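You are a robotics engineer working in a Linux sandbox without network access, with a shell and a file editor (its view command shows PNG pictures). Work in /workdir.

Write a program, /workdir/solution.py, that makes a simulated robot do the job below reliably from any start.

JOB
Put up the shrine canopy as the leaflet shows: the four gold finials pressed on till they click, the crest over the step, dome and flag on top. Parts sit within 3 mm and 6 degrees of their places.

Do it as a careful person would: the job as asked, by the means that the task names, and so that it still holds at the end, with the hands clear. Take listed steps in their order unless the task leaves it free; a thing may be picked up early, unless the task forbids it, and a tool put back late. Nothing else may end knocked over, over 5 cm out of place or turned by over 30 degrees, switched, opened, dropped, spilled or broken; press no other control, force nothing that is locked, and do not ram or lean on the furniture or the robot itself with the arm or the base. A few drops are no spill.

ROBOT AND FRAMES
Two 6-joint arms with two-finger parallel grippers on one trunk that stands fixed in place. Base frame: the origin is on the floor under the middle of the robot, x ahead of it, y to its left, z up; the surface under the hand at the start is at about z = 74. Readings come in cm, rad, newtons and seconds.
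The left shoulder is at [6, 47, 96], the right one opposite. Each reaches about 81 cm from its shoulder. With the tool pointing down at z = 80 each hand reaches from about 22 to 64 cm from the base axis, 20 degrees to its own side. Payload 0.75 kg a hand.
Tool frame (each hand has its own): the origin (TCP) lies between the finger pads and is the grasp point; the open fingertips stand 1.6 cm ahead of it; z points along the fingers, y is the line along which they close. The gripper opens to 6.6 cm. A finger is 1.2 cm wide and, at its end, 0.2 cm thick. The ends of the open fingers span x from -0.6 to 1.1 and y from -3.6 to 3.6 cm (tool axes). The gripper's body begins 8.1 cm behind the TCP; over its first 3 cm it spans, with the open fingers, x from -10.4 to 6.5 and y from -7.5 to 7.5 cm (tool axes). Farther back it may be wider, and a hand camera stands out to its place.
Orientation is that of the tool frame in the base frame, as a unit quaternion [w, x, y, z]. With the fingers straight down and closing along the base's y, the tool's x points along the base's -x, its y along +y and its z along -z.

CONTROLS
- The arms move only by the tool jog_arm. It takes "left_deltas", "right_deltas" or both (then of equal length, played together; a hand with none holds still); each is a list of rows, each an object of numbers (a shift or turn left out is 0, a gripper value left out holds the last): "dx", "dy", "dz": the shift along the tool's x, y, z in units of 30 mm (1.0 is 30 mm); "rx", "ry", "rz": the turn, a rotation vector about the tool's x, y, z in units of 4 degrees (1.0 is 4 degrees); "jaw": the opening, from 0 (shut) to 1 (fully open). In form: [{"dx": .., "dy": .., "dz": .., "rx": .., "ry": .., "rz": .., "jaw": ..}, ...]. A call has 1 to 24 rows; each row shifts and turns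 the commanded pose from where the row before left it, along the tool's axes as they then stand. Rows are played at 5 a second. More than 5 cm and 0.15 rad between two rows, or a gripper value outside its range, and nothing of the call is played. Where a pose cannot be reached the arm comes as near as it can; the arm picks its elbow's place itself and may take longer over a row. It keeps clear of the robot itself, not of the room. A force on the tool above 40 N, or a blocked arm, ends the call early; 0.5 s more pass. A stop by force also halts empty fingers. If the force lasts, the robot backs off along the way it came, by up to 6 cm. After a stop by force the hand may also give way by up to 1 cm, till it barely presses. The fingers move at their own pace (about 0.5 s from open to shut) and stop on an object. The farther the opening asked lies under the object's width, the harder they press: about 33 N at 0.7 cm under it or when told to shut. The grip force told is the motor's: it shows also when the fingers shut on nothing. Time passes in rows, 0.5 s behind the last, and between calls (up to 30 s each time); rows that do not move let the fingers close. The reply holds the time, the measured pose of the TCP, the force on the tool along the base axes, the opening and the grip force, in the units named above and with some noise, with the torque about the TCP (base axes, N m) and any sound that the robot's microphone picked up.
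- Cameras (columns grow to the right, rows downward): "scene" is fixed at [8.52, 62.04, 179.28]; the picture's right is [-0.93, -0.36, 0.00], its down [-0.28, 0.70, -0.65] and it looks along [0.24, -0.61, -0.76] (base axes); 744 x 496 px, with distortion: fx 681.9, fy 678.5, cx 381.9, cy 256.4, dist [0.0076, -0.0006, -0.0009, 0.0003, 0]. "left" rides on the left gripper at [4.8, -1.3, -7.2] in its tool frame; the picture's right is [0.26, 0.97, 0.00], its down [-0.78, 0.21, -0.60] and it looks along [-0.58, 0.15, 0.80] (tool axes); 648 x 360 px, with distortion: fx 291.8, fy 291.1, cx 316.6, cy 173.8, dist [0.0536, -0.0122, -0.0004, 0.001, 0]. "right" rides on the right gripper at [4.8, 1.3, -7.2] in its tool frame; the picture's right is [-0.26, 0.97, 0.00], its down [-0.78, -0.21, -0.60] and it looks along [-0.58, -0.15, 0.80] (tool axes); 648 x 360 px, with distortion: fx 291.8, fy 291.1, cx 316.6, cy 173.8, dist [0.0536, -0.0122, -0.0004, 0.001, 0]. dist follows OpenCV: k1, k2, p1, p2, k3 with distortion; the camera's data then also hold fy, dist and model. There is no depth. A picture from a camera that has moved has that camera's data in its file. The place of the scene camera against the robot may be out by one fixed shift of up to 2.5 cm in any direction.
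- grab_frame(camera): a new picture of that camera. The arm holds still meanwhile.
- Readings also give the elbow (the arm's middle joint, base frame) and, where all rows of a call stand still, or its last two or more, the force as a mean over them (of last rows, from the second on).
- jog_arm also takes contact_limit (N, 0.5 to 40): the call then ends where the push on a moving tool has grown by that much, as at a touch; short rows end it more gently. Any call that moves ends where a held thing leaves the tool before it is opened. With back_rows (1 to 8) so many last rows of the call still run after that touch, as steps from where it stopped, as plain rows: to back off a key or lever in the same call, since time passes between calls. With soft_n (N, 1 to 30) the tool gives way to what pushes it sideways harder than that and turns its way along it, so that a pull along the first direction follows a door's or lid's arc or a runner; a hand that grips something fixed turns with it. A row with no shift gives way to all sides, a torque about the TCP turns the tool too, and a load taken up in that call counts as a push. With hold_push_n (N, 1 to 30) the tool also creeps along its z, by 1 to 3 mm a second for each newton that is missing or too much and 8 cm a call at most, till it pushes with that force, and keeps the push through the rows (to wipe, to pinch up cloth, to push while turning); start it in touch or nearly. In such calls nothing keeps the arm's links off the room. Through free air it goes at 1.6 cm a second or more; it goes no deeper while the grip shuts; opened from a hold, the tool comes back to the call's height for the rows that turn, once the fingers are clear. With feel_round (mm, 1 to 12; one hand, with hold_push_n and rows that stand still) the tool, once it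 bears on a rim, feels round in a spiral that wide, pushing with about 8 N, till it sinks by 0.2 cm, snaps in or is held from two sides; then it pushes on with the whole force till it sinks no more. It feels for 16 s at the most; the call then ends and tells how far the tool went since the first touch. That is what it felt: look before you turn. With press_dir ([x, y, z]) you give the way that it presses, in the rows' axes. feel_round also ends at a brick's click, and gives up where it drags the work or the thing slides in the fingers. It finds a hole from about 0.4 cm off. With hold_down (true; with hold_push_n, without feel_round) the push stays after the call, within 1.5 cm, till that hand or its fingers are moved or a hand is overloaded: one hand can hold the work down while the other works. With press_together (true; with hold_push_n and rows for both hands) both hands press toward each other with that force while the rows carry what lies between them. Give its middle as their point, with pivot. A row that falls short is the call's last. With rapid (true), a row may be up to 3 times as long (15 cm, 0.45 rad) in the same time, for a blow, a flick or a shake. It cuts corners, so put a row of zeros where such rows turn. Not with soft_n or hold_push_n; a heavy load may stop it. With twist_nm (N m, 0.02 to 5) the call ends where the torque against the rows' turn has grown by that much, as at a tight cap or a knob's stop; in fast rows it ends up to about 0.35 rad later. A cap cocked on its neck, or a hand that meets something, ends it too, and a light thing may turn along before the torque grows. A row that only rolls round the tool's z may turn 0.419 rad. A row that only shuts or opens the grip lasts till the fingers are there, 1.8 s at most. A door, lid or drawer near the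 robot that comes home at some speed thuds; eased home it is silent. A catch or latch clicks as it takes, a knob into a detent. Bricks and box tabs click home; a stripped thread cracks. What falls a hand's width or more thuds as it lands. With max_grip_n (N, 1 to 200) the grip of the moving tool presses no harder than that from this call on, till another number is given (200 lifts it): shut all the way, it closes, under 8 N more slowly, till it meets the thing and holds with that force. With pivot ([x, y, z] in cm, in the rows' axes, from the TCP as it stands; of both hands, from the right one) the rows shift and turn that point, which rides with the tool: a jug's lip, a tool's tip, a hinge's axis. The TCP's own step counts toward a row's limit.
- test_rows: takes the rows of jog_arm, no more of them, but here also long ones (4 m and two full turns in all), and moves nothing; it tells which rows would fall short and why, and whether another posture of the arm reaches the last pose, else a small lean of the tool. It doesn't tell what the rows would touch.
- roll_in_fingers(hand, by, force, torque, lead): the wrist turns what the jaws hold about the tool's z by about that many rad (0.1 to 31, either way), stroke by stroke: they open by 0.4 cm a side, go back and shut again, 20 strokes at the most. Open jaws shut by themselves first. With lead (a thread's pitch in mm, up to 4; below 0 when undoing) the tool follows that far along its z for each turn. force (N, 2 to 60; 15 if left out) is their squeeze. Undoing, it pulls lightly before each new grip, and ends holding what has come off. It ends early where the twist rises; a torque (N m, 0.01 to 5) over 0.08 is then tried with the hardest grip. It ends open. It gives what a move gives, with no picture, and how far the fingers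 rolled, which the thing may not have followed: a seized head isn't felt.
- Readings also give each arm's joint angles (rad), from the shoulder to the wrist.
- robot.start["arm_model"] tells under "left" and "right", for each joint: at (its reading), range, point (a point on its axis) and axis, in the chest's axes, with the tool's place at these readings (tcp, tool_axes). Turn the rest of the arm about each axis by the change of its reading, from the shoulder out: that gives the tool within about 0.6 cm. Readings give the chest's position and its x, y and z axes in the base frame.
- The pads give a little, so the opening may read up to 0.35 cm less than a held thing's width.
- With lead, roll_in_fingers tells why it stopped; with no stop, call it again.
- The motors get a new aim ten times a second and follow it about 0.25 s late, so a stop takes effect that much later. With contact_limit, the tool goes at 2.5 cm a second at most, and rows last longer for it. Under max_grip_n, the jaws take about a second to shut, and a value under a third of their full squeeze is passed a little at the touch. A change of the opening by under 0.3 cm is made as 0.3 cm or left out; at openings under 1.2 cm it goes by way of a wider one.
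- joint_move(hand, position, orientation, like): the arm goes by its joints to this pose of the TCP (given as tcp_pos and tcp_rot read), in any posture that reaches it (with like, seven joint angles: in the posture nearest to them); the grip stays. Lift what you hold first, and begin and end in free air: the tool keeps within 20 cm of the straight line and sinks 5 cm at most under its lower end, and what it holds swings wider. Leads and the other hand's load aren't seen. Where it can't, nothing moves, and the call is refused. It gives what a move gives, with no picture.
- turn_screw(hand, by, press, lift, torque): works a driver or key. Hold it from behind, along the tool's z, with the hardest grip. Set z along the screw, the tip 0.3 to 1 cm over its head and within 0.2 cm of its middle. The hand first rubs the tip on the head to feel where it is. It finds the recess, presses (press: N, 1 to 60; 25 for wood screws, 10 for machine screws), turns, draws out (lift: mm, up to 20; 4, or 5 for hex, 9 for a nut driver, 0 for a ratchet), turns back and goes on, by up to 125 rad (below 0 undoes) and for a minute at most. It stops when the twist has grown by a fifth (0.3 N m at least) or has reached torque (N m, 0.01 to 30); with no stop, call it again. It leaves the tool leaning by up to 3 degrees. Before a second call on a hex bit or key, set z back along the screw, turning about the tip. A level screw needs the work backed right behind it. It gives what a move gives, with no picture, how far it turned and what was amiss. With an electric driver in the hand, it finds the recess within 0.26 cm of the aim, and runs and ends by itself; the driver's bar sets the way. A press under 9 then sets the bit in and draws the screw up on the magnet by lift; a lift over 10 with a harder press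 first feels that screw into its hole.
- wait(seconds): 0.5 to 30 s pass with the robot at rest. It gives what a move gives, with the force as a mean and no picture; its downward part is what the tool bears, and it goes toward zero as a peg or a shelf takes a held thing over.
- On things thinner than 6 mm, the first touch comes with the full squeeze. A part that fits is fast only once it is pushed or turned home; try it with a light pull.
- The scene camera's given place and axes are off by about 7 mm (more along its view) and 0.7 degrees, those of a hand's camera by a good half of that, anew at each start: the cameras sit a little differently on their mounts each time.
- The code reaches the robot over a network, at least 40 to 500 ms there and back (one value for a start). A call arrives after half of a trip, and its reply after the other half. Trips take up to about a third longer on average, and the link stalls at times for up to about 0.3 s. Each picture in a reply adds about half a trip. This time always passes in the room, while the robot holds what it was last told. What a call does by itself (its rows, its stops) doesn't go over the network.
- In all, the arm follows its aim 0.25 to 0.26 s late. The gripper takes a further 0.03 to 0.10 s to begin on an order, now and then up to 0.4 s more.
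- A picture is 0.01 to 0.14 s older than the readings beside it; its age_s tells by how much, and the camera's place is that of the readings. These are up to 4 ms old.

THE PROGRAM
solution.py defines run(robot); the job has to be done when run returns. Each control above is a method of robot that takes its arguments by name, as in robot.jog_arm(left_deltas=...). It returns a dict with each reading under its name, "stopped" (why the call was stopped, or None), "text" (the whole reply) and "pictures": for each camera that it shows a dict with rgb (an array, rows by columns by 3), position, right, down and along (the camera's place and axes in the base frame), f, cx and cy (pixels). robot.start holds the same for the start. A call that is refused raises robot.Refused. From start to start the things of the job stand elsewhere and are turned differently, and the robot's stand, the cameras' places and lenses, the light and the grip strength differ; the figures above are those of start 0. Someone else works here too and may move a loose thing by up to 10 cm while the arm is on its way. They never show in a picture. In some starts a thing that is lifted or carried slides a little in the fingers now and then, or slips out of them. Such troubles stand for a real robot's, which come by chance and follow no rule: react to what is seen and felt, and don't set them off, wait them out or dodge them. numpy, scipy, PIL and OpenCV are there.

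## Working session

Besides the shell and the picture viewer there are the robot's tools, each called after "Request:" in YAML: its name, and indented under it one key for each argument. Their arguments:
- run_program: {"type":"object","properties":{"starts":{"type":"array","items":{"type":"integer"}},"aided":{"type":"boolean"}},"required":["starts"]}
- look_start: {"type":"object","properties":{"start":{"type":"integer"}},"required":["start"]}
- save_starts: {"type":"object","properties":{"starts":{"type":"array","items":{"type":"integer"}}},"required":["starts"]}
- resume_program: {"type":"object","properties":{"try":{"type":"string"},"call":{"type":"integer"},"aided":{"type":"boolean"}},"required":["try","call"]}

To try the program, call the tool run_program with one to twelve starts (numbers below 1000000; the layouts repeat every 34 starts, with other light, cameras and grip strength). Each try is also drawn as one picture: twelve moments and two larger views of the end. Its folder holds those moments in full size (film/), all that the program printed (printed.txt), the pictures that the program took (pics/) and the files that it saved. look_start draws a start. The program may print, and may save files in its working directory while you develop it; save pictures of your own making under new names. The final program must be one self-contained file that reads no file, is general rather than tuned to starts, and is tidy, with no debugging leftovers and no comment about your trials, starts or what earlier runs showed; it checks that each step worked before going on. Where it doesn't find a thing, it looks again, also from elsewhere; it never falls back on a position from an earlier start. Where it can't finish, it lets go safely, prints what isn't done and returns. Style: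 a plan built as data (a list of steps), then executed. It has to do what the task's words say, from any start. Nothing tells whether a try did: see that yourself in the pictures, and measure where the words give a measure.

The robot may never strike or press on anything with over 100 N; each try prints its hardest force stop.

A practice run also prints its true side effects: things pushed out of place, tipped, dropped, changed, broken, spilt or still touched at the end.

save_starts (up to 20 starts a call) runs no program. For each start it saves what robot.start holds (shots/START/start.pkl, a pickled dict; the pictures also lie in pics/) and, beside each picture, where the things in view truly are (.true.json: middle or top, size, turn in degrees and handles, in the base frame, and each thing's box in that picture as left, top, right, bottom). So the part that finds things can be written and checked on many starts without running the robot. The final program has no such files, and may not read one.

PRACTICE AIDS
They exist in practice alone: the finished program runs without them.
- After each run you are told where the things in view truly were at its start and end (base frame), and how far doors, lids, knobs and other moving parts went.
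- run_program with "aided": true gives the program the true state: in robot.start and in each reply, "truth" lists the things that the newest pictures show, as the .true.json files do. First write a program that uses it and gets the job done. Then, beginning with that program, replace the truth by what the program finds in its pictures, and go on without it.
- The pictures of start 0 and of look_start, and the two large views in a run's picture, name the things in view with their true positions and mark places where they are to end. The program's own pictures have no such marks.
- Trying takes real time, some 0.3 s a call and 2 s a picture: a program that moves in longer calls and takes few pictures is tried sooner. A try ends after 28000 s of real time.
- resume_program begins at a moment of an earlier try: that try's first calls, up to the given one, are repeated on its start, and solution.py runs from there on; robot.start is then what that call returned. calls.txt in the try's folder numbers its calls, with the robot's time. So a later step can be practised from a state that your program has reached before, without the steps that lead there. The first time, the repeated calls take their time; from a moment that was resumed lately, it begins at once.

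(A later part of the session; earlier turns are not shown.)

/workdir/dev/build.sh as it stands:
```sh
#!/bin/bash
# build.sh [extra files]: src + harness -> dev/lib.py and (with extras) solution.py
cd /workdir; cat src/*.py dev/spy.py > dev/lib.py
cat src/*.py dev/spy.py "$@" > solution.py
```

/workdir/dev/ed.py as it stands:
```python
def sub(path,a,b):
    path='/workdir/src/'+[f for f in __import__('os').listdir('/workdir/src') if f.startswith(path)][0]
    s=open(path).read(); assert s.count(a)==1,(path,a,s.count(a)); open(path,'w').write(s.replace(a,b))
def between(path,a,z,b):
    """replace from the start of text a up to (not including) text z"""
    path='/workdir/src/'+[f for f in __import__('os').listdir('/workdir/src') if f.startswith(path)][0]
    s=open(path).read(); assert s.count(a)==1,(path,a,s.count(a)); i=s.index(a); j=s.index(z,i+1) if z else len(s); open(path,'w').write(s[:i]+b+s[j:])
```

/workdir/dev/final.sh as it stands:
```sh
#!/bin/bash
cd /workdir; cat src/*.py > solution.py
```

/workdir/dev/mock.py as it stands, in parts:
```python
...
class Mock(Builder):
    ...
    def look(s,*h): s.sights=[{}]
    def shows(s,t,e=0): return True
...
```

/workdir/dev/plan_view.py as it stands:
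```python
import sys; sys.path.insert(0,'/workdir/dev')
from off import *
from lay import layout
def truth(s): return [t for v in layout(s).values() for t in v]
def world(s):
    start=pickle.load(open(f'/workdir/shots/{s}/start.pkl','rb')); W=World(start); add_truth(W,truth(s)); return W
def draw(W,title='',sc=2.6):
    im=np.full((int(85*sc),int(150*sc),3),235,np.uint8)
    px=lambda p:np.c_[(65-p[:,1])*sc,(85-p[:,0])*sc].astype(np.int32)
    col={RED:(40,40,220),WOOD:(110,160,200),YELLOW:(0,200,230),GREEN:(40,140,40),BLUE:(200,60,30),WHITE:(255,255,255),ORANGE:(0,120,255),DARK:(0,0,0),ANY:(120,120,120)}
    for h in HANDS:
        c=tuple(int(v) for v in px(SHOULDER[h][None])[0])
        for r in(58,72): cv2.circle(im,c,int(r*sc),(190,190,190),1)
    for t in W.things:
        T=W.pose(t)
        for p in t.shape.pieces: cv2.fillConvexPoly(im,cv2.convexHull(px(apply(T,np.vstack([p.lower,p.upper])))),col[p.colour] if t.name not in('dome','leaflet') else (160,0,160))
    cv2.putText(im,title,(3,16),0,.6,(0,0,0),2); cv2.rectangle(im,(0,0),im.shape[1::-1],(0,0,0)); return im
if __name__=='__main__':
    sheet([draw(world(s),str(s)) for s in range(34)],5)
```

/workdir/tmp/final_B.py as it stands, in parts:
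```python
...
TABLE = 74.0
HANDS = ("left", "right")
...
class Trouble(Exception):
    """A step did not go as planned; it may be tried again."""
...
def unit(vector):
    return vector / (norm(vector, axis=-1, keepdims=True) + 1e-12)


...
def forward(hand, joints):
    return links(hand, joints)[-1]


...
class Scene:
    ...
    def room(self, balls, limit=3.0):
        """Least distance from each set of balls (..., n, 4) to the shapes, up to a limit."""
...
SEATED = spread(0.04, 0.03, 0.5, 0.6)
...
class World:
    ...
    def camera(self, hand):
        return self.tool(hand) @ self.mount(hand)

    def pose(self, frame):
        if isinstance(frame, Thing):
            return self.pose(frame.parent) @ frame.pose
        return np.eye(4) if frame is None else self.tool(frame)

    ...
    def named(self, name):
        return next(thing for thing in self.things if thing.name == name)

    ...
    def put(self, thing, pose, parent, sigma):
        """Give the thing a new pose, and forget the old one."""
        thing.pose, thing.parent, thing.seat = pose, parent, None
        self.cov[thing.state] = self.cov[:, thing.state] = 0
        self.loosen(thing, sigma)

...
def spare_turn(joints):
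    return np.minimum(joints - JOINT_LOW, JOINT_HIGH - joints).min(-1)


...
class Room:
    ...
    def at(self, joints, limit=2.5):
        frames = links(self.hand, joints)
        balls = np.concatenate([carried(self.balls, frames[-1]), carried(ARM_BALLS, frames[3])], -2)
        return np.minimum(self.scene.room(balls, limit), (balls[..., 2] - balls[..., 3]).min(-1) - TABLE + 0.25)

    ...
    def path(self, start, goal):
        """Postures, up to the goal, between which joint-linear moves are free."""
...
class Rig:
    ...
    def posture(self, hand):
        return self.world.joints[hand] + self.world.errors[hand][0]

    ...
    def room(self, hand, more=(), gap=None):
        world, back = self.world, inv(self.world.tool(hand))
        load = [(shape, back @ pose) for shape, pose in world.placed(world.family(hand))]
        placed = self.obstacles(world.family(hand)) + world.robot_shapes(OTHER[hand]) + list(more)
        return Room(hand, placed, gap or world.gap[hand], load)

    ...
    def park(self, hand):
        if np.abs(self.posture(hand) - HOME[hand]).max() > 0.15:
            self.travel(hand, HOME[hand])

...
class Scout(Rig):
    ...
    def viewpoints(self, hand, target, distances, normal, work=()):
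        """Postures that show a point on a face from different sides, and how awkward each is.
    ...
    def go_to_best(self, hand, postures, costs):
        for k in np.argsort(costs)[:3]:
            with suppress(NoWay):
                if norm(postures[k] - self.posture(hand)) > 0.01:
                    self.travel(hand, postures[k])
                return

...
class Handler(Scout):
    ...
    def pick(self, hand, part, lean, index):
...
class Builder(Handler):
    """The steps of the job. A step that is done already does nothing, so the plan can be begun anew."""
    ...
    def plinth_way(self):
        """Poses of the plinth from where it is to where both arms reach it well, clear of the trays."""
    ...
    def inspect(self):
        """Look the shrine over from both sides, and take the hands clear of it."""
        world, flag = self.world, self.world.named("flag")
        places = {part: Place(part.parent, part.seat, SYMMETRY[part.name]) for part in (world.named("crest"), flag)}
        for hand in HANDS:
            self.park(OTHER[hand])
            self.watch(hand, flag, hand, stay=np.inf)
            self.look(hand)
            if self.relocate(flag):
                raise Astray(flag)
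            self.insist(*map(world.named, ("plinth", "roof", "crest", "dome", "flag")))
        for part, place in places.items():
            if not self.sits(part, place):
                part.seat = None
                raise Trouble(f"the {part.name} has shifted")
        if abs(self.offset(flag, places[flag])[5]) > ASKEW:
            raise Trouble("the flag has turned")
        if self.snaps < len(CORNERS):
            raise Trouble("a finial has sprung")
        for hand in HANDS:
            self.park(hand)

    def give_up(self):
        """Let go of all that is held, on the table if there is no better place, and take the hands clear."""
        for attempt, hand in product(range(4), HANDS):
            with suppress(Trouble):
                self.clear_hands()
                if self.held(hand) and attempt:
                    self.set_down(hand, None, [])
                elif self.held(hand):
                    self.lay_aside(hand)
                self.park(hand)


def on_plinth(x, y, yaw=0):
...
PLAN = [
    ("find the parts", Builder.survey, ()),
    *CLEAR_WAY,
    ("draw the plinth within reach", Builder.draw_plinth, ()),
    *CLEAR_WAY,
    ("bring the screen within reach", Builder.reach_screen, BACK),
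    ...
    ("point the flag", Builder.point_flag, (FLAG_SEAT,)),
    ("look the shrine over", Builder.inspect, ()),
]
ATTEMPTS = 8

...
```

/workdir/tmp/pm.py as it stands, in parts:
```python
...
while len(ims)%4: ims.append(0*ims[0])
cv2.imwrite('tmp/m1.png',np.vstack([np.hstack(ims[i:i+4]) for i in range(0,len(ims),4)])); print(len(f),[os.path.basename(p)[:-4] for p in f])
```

View /workdir/runs/049_start202/film.png

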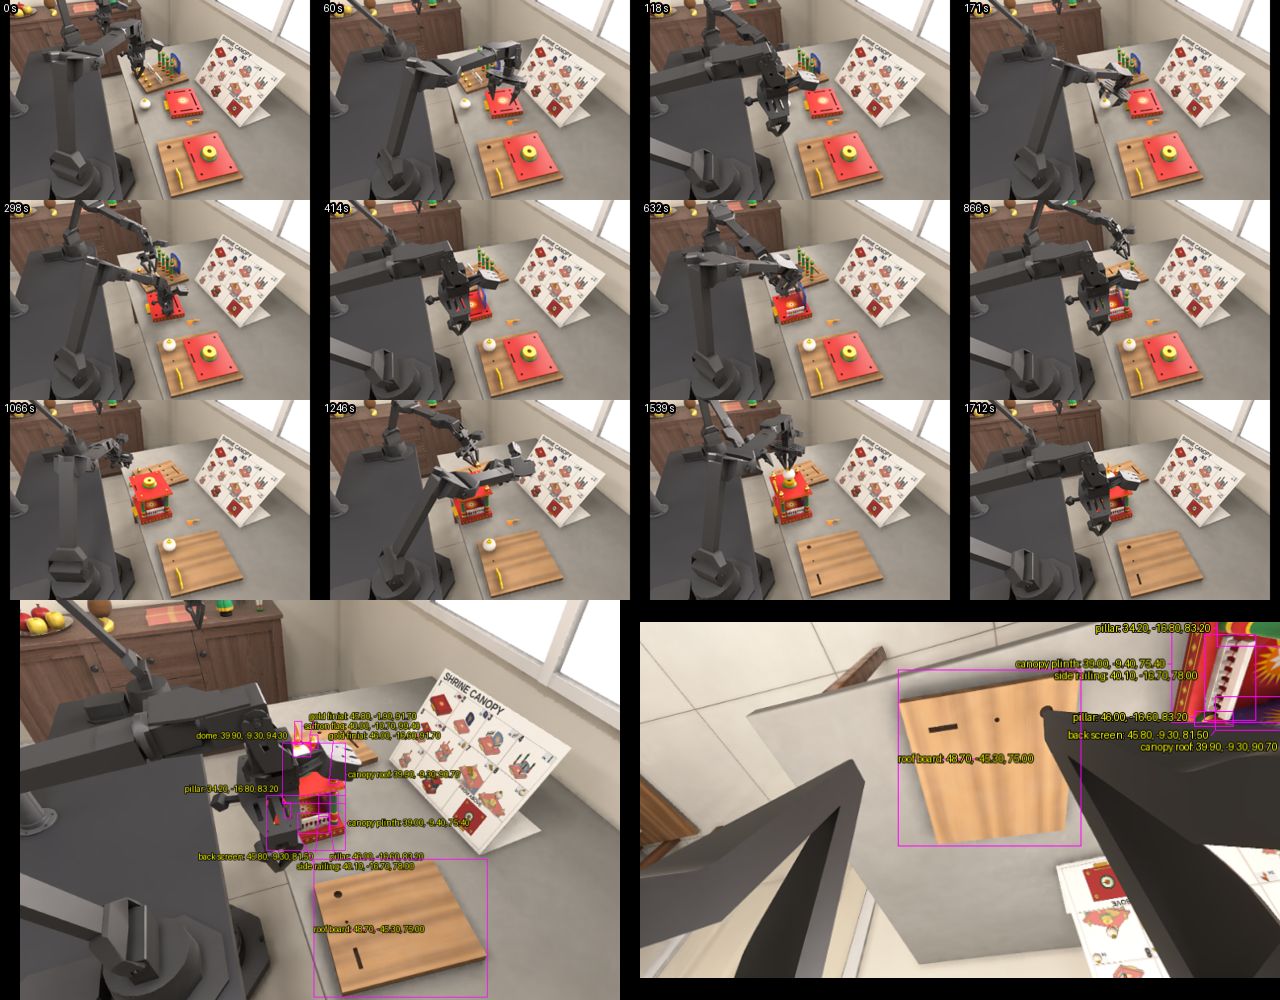

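```bash
cd /workdir && cat > tmp/lastpics.py <<'E'
"""lastpics.py run starts... : the last few hand-camera pictures of each try, upright"""
import sys,cv2,glob,numpy as np,os
n=lambda p:int(os.path.basename(p).split('_')[0])
rows=[]
for s in sys.argv[2:]:
    f=[p for p in sorted(glob.glob(f'runs/{sys.argv[1]}_start{s}/pics/*.png'),key=n) if 'scene' not in p][-3:]
    ims=[]
    for p in f:
        im=cv2.resize(cv2.imread(p)[::-1,::-1],(576,320),interpolation=cv2.INTER_AREA).copy(); cv2.putText(im,s+' '+os.path.basename(p)[:-4],(5,18),0,.55,(255,0,255),2); ims.append(im)
    rows.append(np.hstack(ims))
cv2.imwrite('tmp/m1.png',np.vstack(rows))
E
python3 tmp/lastpics.py 049 202 203 205 206; for s in 200 201 202 203 204 205 206 207 208 209; do echo $s $(grep -c -i snap runs/049_start$s/calls.txt) $(grep -c -i pop runs/049_start$s/calls.txt) $(grep -c -i thud runs/049_start$s/calls.txt); done; tail -3 runs/049_start202/calls.txt | cut -c1-300
```

```text
200 0 0 0
201 0 0 0
202 0 0 0
203 0 0 0
204 0 0 0
205 0 0 0
206 0 0 0
207 0 0 0
208 0 0 0
209 0 0 0
1098 1705.2 s grab_frame
1099 1710.9 s joint_move
1100 1712.2 s wait
```

View /workdir/tmp/m1.png

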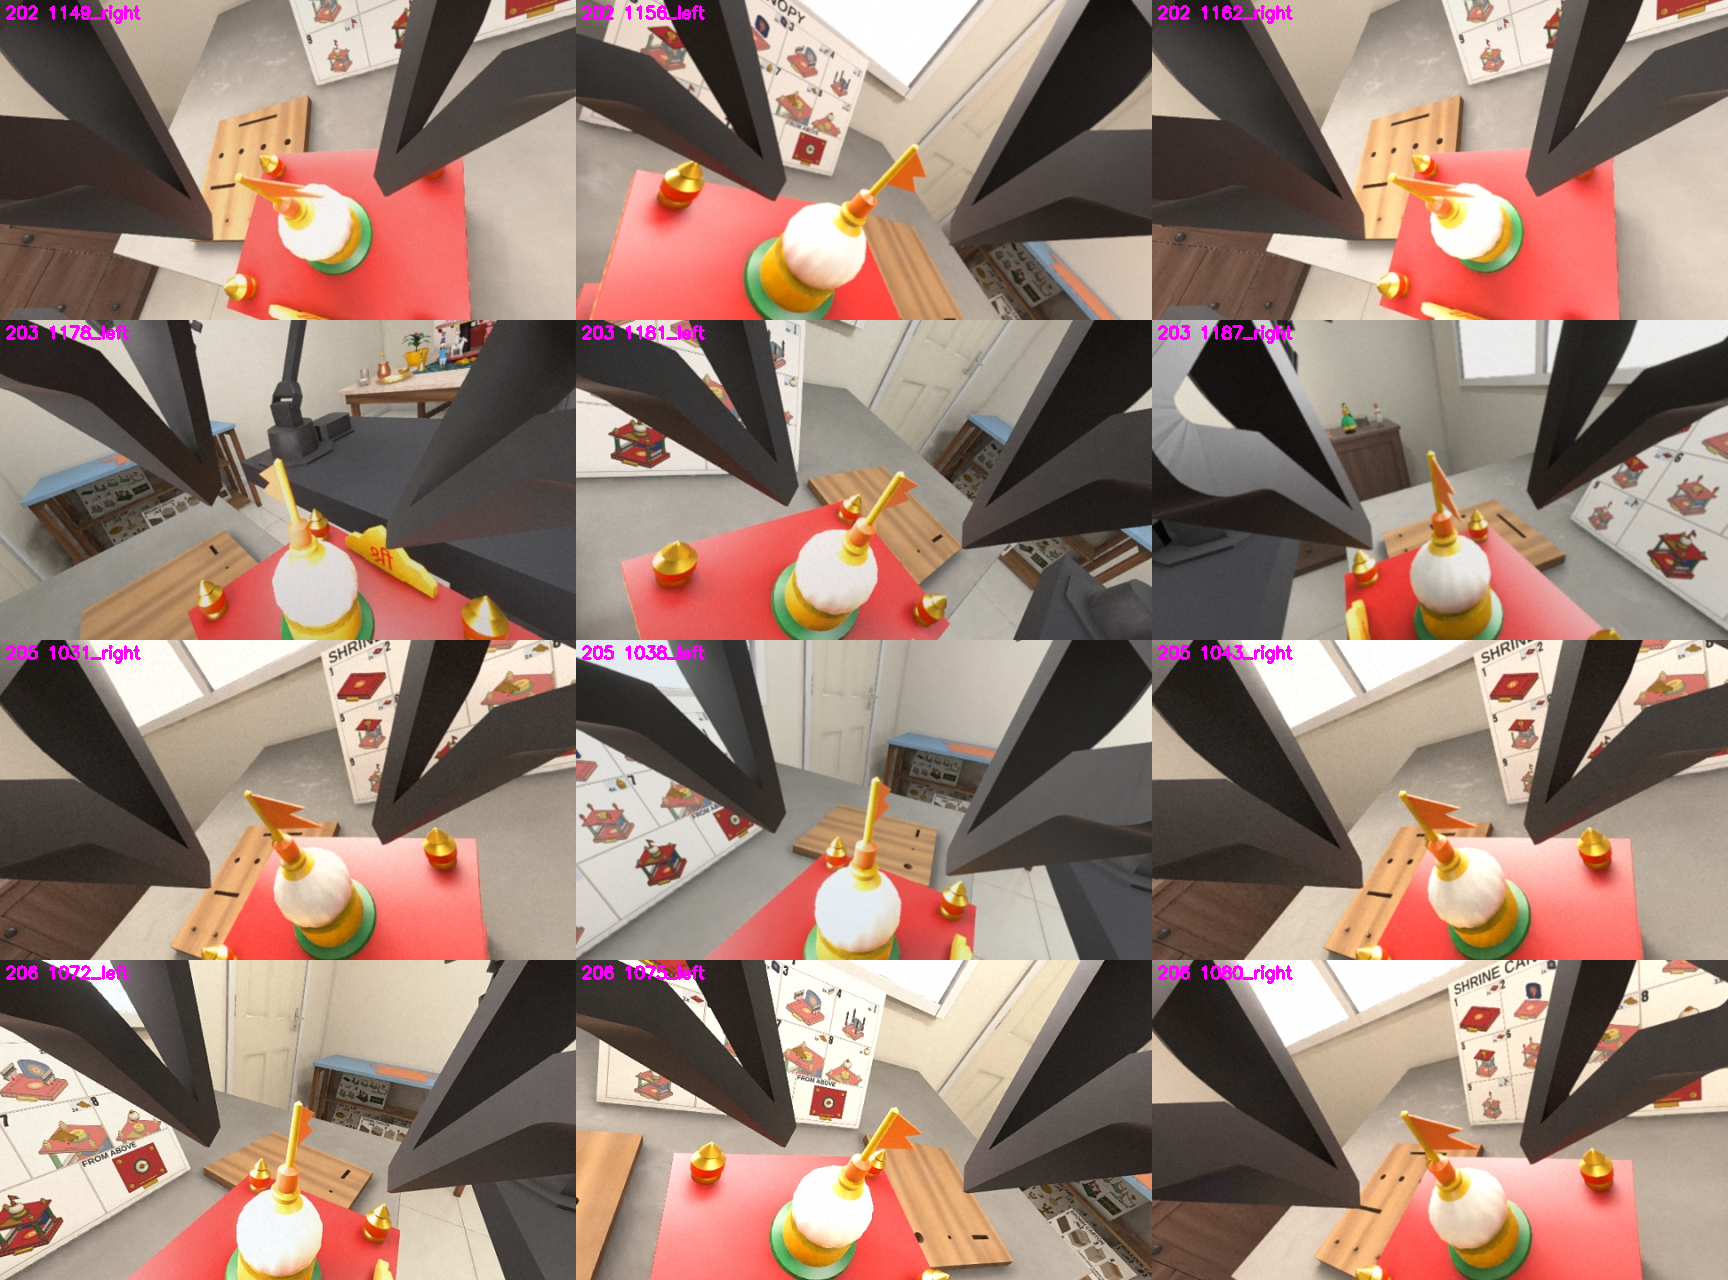

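```bash
cd /workdir && cat > tmp/under.py <<'E'
"""under.py run starts... : late pictures with most blue/white under the roof (screen, railings)"""
import sys,cv2,glob,json,numpy as np,os
n=lambda p:int(os.path.basename(p).split('_')[0])
rows=[]
for s in sys.argv[2:]:
    f=[p for p in sorted(glob.glob(f'runs/{sys.argv[1]}_start{s}/pics/*.png'),key=n) if 'scene' not in p]
    f=f[int(.5*len(f)):]
    sc=[]
    for p in f:
        im=cv2.imread(p); h=cv2.cvtColor(im,cv2.COLOR_BGR2HSV)
        blue=((h[...,0]>105)&(h[...,0]<130)&(h[...,1]>110)&(h[...,2]>50)).sum()
        green=((h[...,0]>55)&(h[...,0]<85)&(h[...,1]>110)&(h[...,2]>40)).sum()
        sc.append(min(blue,green))
    sc=np.array(sc,float); pick=[]
    for part in np.array_split(np.arange(len(f)),3): pick.append(f[part[sc[part].argmax()]])
    ims=[]
    for p in pick:
        im=cv2.resize(cv2.imread(p)[::-1,::-1],(576,320),interpolation=cv2.INTER_AREA).copy(); cv2.putText(im,s+' '+os.path.basename(p)[:-4],(5,18),0,.55,(255,0,255),2); ims.append(im)
    rows.append(np.hstack(ims))
cv2.imwrite('tmp/m1.png',np.vstack(rows))
E
python3 tmp/under.py 049 202 203 206 207
```

```text
(no output)
```

View /workdir/tmp/m1.png

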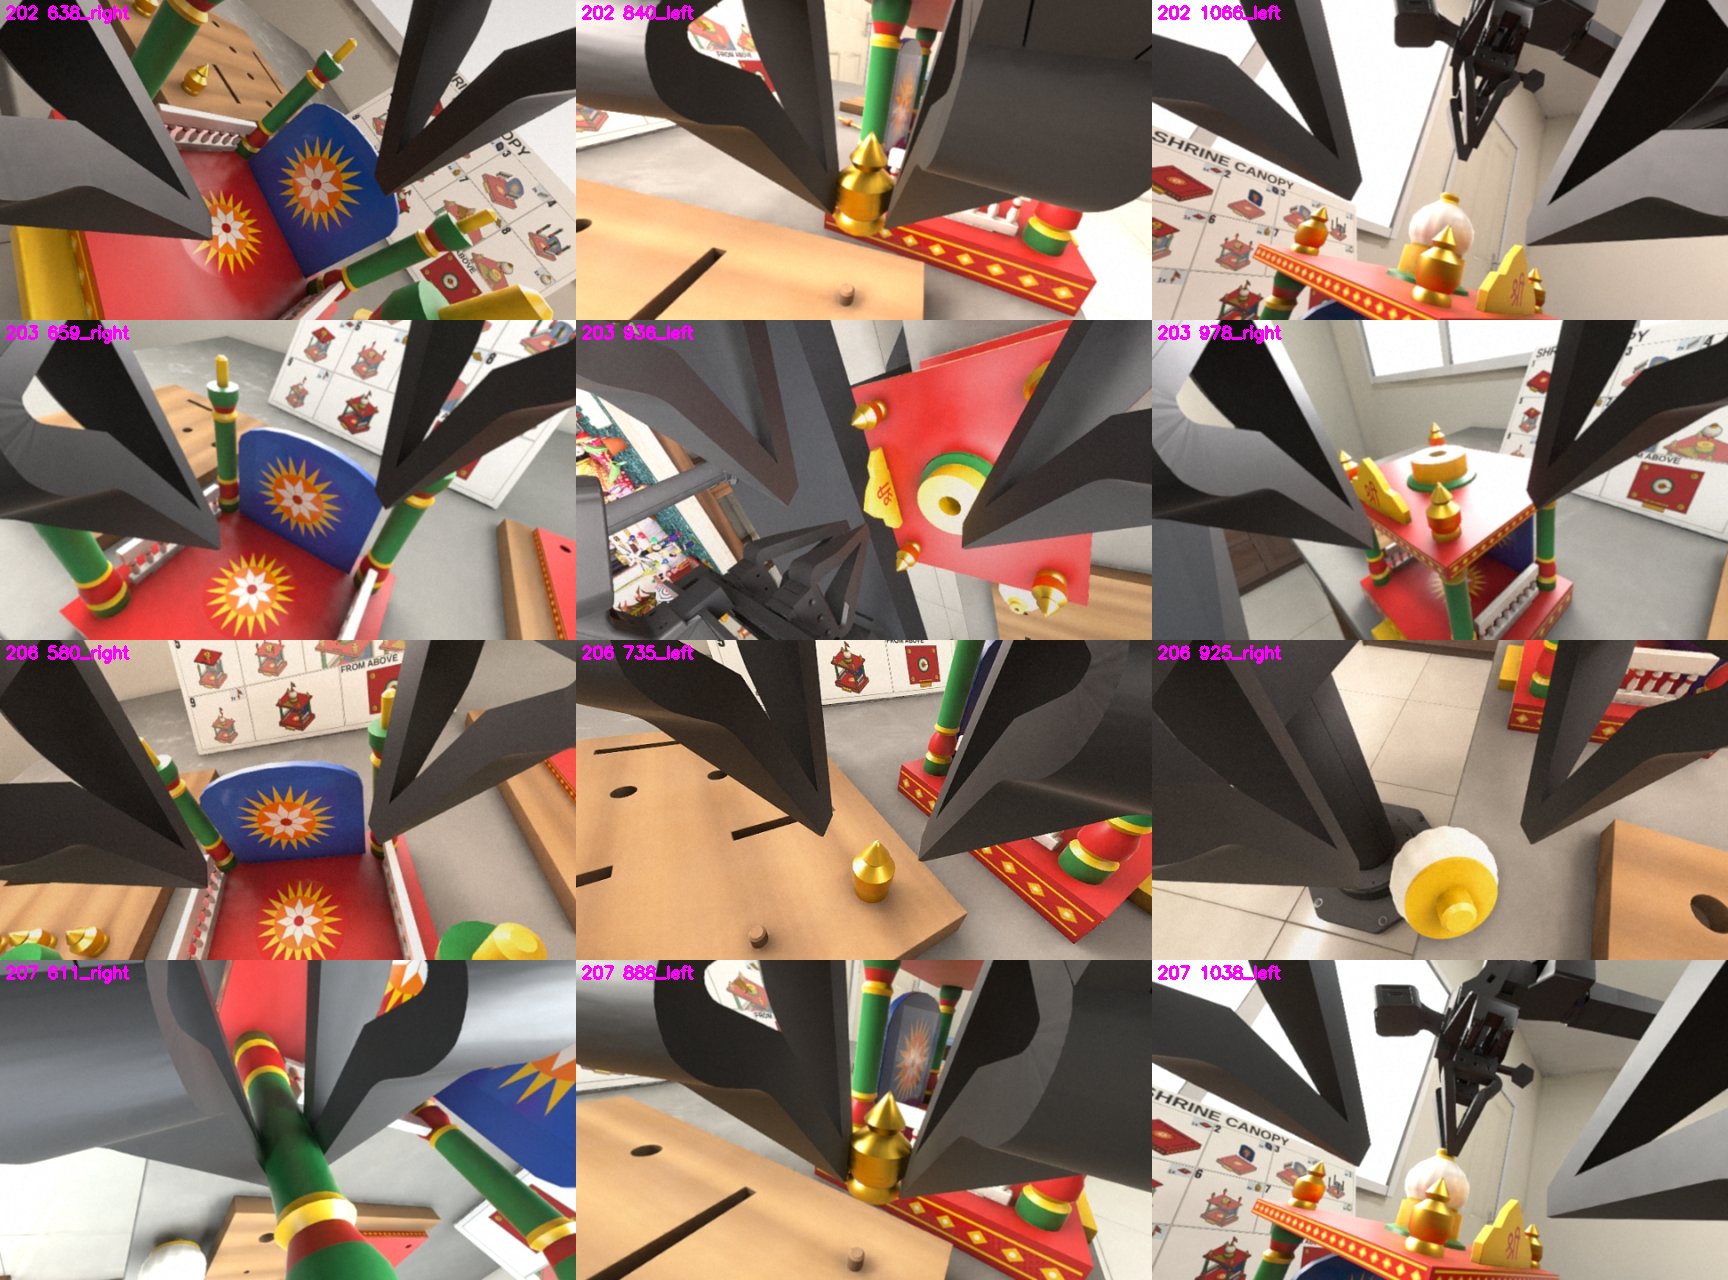

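```bash
cd /workdir && python3 - <<'E'
import sys; sys.path.insert(0,'dev')
from ed import sub
sub('90', '''        """Look the shrine over from both sides, and take the hands clear of it."""''', '''        """Look the top of the shrine over from both sides."""''')
sub('90', '''            raise Trouble("a finial has sprung")
        for hand in HANDS:
            self.park(hand)
''', '''            raise Trouble("a finial has sprung")

    def stand_back(self):
        """Take the hands well clear, to where the cameras see under the roof, and tell of what looks amiss there."""
        world, plinth = self.world, self.world.named("plinth")
        for hand in HANDS:
            self.park(hand)
        for hand, side in zip(HANDS, (-1, 1)):
            corner = plinth.pose[:3, :3] @ unit(np.array([side, -0.6, 0]))
            postures, costs = self.viewpoints(hand, plinth.pose[:3, 3] + (0, 0, 12), (36, 43), corner)
            self.go_to_best(hand, postures, costs + 0.2 * np.abs(forward(hand, postures)[:, 2, 3] - TABLE - 20))
        self.look(*HANDS)
        for part in world.things:
            if part.parent is plinth and self.shows(part) is False:
                print(f"A {part.name} looks out of place.")
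''')
sub('95', '''    ("look the shrine over", Builder.inspect, ()),
''', '''    ("look the shrine over", Builder.inspect, ()),
    ("stand back", Builder.stand_back, ()),
''')
E
cat dev/mock.py | head -120
```

```text
"""mock.py starts...: plays the plan without physics or pictures"""
import sys; sys.path.insert(0,'/workdir/dev')
from plan_view import *
import lib
NOISE=float(os.environ.get('NOISE',1))
def lying_dome(W,s):
    d=[t for t in truth(s) if t['name']=='dome']
    if d and d[0]['tilt']>20:
        d=d[0]; poses,_=list(resting_poses('dome'))[1]
        W.put(W.named('dome'),shift(d['centre'][0],d['centre'][1],TABLE)@turn(2,d['yaw']*DEG)@poses[0],None,SEATED)
    f=[t for t in truth(s) if t['name']=='saffron flag']
    if W.named('flag').lost:
        c=f[0]['centre'] if f else (W.trays_x(),-60,0); W.put(W.named('flag'),shift(c[0],c[1],75.4),None,SEATED)
class Mock(Builder):
    def __init__(s,n):
        s.rng=np.random.default_rng(n); var,n=divmod(n,100)
        class R: start=pickle.load(open(f'/workdir/shots/{n}/start.pkl','rb'))
        super().__init__(R); add_truth(s.world,truth(n)); lying_dome(s.world,n); s.surveyed=True; s.notes=[]; W=s.world
        f=W.named('flag')
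        if var%2 and lean_of(f.pose)>1: c=shift(1.35,0,2.05); f.pose=f.pose@c@turn(2,np.pi)@inv(c)
        s.backdrop=shift(max(W.trays_x()+17,*(W.named(k).pose[0,3]+8 for k in('flag','dome'))),0,TABLE); s.moves=0
        for h in HANDS: W.joints[h]=HOME[h]; s.aim[h]=HOME[h]
    def call(s,*a,**k): pass
    def aims(s,hand,P): return [(p,p) for p in P]
    def swing(s,hand,aim): s.aim[hand]=s.world.joints[hand]=aim; s.moves+=1
    def play(s,hand,aims,pause=1): s.aim[hand]=s.world.joints[hand]=aims[-1]
    def relax(s,hand): pass
    def push_on(s,hand): return 0
    def jaws(s,hand,gap): s.world.gap[hand]=gap if gap else s.want
    def grip(s,hand,part,grasp,width):
        s.want=width-.1; n=s.rng.normal(size=6)*(.1,0,.1,0,1.5*DEG,0)*NOISE; return from_twist(n)@super().grip(hand,part,grasp,width)
    def press(s,hand,goal,pushes):
        s.glide(hand,goal); ok=bool(s.held(hand))!=bool(os.environ.get('SH')); s.snaps+=ok; return ok
    def look(s,*h): s.sights=[{}]
    def shows(s,t,e=0): return True
    def find(s,t): pass
    def relocate(s,t): return False
    def watch(s,*a,**k):
        if not os.environ.get('FAST'): super().watch(*a,**k)
    def pick(s,hand,part,lean,index): s.notes.append('%s%s%d'%(part.name[:2],hand[0].upper(),np.degrees(lean_of(grasps_of(part.name).tools[index]@DOWN)).round())); super().pick(hand,part,lean,index)
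    def hand_over(s,*a):
        r=super().hand_over(*a); s.notes.append('>' if r else 'x'); return r
    def draw(s,b,*a): s.notes.append('DRAW-'+b.name[:2]); super().draw(b,*a)
    def set_down(s,*a): s.notes.append('DOWN'); super().set_down(*a)
if os.environ.get('V'): lib.log=lambda *a:any(k in str(a[0]) for k in os.environ['V'].split(',')) and print(*a)
if __name__=='__main__':
  for n in map(int,sys.argv[1:]):
    M=Mock(n); t0=time.process_time(); lib.Builder=lambda r:M; lib.print=lambda *a:(lambda t:t in M.notes or M.notes.append(t))('[%s]'%' '.join(a).replace('no grasp leads from the','nograsp').replace('to its place','')[:60])
    try: lib._run(None)
    except Exception: traceback.print_exc()
    print(n,'cpu %.0f'%(time.process_time()-t0),M.moves,' '.join(M.notes).replace('[The shrine canopy is up.]','OK')[:600],flush=True)
```

```bash
cd /workdir && bash dev/build.sh && cat > tmp/sb.py <<'E'
import sys; sys.path.insert(0,'/workdir/dev')
from mock import *
for n in map(int,sys.argv[1:]):
    M=Mock(n); W=M.world; pl=W.named('plinth'); W.put(pl,M.plinth_way()[-1],None,SEATED)
    for title,act,args in PLAN:
        if act is Builder.fit:
            name,base,seat=args; p=next(t for t in W.things if t.name==name and t.seat is None); W.put(p,seat,W.named(base),SEATED); p.seat=seat
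    t0=time.process_time(); M.stand_back(); out=[]
    for h in HANDS:
        c=W.camera(h)[:3,3]-pl.pose[:3,3]; out.append('%s cam %s room %.1f elbow %.2f spare %.2f'%(h,c.round(0),M.room(h).at(M.posture(h),30),M.posture(h)[2],spare_turn(M.posture(h))))
    print(n,pl.pose[:2,3].round(0),'%.1f s'%(time.process_time()-t0),' | '.join(out),flush=True)
E
OMP_NUM_THREADS=1 python3 tmp/sb.py 0 1 2 3 4 5 6 7 8 9 10 11 12 13
```

```text
0 [ 33. -19.] 0.2 s left cam [ 4. 42. 22.] room 2.0 elbow 1.71 spare 0.80 | right cam [  3. -35.  21.] room 10.3 elbow 1.81 spare 0.40
1 [42. -1.] 0.1 s left cam [ 4. 42. 22.] room 3.6 elbow 1.44 spare 0.44 | right cam [  4. -42.  22.] room 10.4 elbow 1.43 spare 0.41
2 [42. -0.] 0.1 s left cam [ 4. 42. 22.] room 3.5 elbow 1.43 spare 0.42 | right cam [  3. -35.  21.] room 10.6 elbow 1.48 spare 0.56
3 [ 41. -15.] 0.1 s left cam [-34.   8.  23.] room 4.2 elbow 1.19 spare 0.59 | right cam [-11. -41.  22.] room 10.2 elbow 2.05 spare 0.51
4 [41.  0.] 0.1 s left cam [ 4. 42. 22.] room 2.7 elbow 1.51 spare 0.45 | right cam [  4. -42.  22.] room 10.9 elbow 1.52 spare 0.45
5 [33. -9.] 0.1 s left cam [ 4. 42. 22.] room 3.5 elbow 1.84 spare 0.68 | right cam [  3. -35.  21.] room 10.6 elbow 1.92 spare 0.55
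6 [37.  0.] 0.1 s left cam [ 4. 42. 22.] room 3.0 elbow 1.71 spare 0.50 | right cam [  4. -42.  22.] room 9.3 elbow 1.71 spare 0.50
7 [ 42. -20.] 0.1 s left cam [-12.  42.  16.] room 3.7 elbow 2.46 spare 0.64 | right cam [ -9. -34.  21.] room 11.9 elbow 2.02 spare 0.57
8 [40. -5.] 0.1 s left cam [ 4. 42. 22.] room 5.2 elbow 1.52 spare 0.52 | right cam [  3. -35.  21.] room 10.6 elbow 1.58 spare 0.51
9 [38. -4.] 0.1 s left cam [ 4. 42. 22.] room 3.4 elbow 1.65 spare 0.55 | right cam [  3. -35.  21.] room 10.6 elbow 1.71 spare 0.56
10 [46.  0.] 0.1 s left cam [-11.  41.  22.] room 11.9 elbow 2.04 spare 0.77 | right cam [-11. -41.  22.] room 9.2 elbow 2.05 spare 0.77
11 [37. -0.] 0.1 s left cam [ 4. 42. 22.] room 4.6 elbow 1.66 spare 0.49 | right cam [  3. -35.  21.] room 10.6 elbow 1.70 spare 0.62
12 [ 47. -14.] 0.1 s left cam [-34.   8.  23.] room 4.1 elbow 1.28 spare 0.64 | right cam [-11. -41.  22.] room 10.7 elbow 1.88 spare 0.51
13 [37. -8.] 0.1 s left cam [ 4. 42. 22.] room 5.6 elbow 1.67 spare 0.61 | right cam [  4. -42.  22.] room 10.3 elbow 1.64 spare 0.37
```

```bash
cd /workdir && python3 - <<'E'
import sys; sys.path.insert(0,'dev')
from ed import sub
sub('90', '''        world, plinth = self.world, self.world.named("plinth")
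        for hand in HANDS:
            self.park(hand)
        for hand, side in zip(HANDS, (-1, 1)):
            corner = plinth.pose[:3, :3] @ unit(np.array([side, -0.6, 0]))
            postures, costs = self.viewpoints(hand, plinth.pose[:3, 3] + (0, 0, 12), (36, 43), corner)
            self.go_to_best(hand, postures, costs + 0.2 * np.abs(forward(hand, postures)[:, 2, 3] - TABLE - 20))
''', '''        world, plinth = self.world, self.world.named("plinth")
        middle = plinth.pose[:3, 3] + (0, 0, 12)
        for hand in HANDS:
            self.park(hand)
        for hand, side in zip(HANDS, (-1, 1)):
            corner = unit(plinth.pose[:3, :3] @ (side, -0.6, 0.3))
            postures, costs = self.viewpoints(hand, middle, (32, 39), corner)
            self.go_to_best(hand, postures, costs - 12 * unit(forward(hand, postures)[:, :3, 3] - middle) @ corner)
''')
E
bash dev/build.sh; OMP_NUM_THREADS=1 python3 tmp/sb.py 0 1 2 3 4 5 6 7 8 9 10 11 12 13 20 25 30
```

```text
0 [ 33. -19.] 0.2 s left cam [-18.  27.  34.] room 11.6 elbow 1.57 spare 1.10 | right cam [-21. -26.  33.] room 1.9 elbow 2.47 spare 0.63
1 [42. -1.] 0.2 s left cam [-21.  26.  33.] room 11.5 elbow 2.11 spare 0.99 | right cam [-21. -26.  33.] room 10.3 elbow 2.15 spare 0.95
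2 [42. -0.] 0.2 s left cam [-21.  26.  33.] room 11.4 elbow 2.13 spare 0.97 | right cam [-21. -26.  33.] room 11.3 elbow 2.13 spare 0.97
3 [ 41. -15.] 0.2 s left cam [-21.  26.  33.] room 12.1 elbow 1.71 spare 1.19 | right cam [-22. -31.  21.] room 2.9 elbow 2.65 spare 0.45
4 [41.  0.] 0.2 s left cam [-21.  26.  33.] room 11.4 elbow 2.15 spare 0.95 | right cam [-21. -26.  33.] room 11.3 elbow 2.16 spare 0.94
5 [33. -9.] 0.2 s left cam [-17.  21.  29.] room 8.3 elbow 1.92 spare 1.18 | right cam [-21. -26.  33.] room 4.1 elbow 2.41 spare 0.69
6 [37.  0.] 0.2 s left cam [-21.  26.  33.] room 11.3 elbow 2.21 spare 0.89 | right cam [-21. -26.  33.] room 11.3 elbow 2.21 spare 0.89
7 [ 42. -20.] 0.1 s left cam [-21.  26.  33.] room 12.2 elbow 1.50 spare 1.03 | right cam [-22. -31.  21.] room 3.9 elbow 2.54 spare 0.56
8 [40. -5.] 0.2 s left cam [-21.  26.  33.] room 12.1 elbow 2.04 spare 1.06 | right cam [-21. -26.  33.] room 7.8 elbow 2.26 spare 0.84
9 [38. -4.] 0.2 s left cam [-21.  26.  33.] room 12.0 elbow 2.11 spare 0.99 | right cam [-21. -26.  33.] room 7.4 elbow 2.28 spare 0.82
10 [46.  0.] 0.2 s left cam [-19.  26.  14.] room 4.1 elbow 2.59 spare 0.51 | right cam [-19. -26.  13.] room 4.0 elbow 2.60 spare 0.50
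11 [37. -0.] 0.1 s left cam [-21.  26.  33.] room 11.4 elbow 2.20 spare 0.90 | right cam [-21. -26.  33.] room 11.4 elbow 2.20 spare 0.90
12 [ 47. -14.] 0.1 s left cam [-21.  26.  33.] room 12.0 elbow 1.65 spare 1.14 | right cam [-22. -31.  21.] room 6.2 elbow 2.51 spare 0.59
13 [37. -8.] 0.1 s left cam [-21.  26.  33.] room 12.0 elbow 2.00 spare 1.10 | right cam [-21. -26.  33.] room 4.7 elbow 2.35 spare 0.75
20 [42. -4.] 0.1 s left cam [-21.  26.  33.] room 12.1 elbow 2.03 spare 1.07 | right cam [-21. -26.  33.] room 8.7 elbow 2.20 spare 0.90
25 [ 37. -14.] 0.2 s left cam [-21.  26.  33.] room 12.1 elbow 1.81 spare 1.27 | right cam [-21. -26.  33.] room 4.3 elbow 2.41 spare 0.69
30 [36. -0.] 0.1 s left cam [-21.  26.  33.] room 11.4 elbow 2.21 spare 0.89 | right cam [-21. -26.  33.] room 11.3 elbow 2.21 spare 0.89
```

```bash
cd /workdir && bash dev/final.sh && awk 'length>120' solution.py | wc -l && cp solution.py tmp/final_C.py && rm -rf tmp/src_050 && cp -r src tmp/src_050
```

```text
0
```

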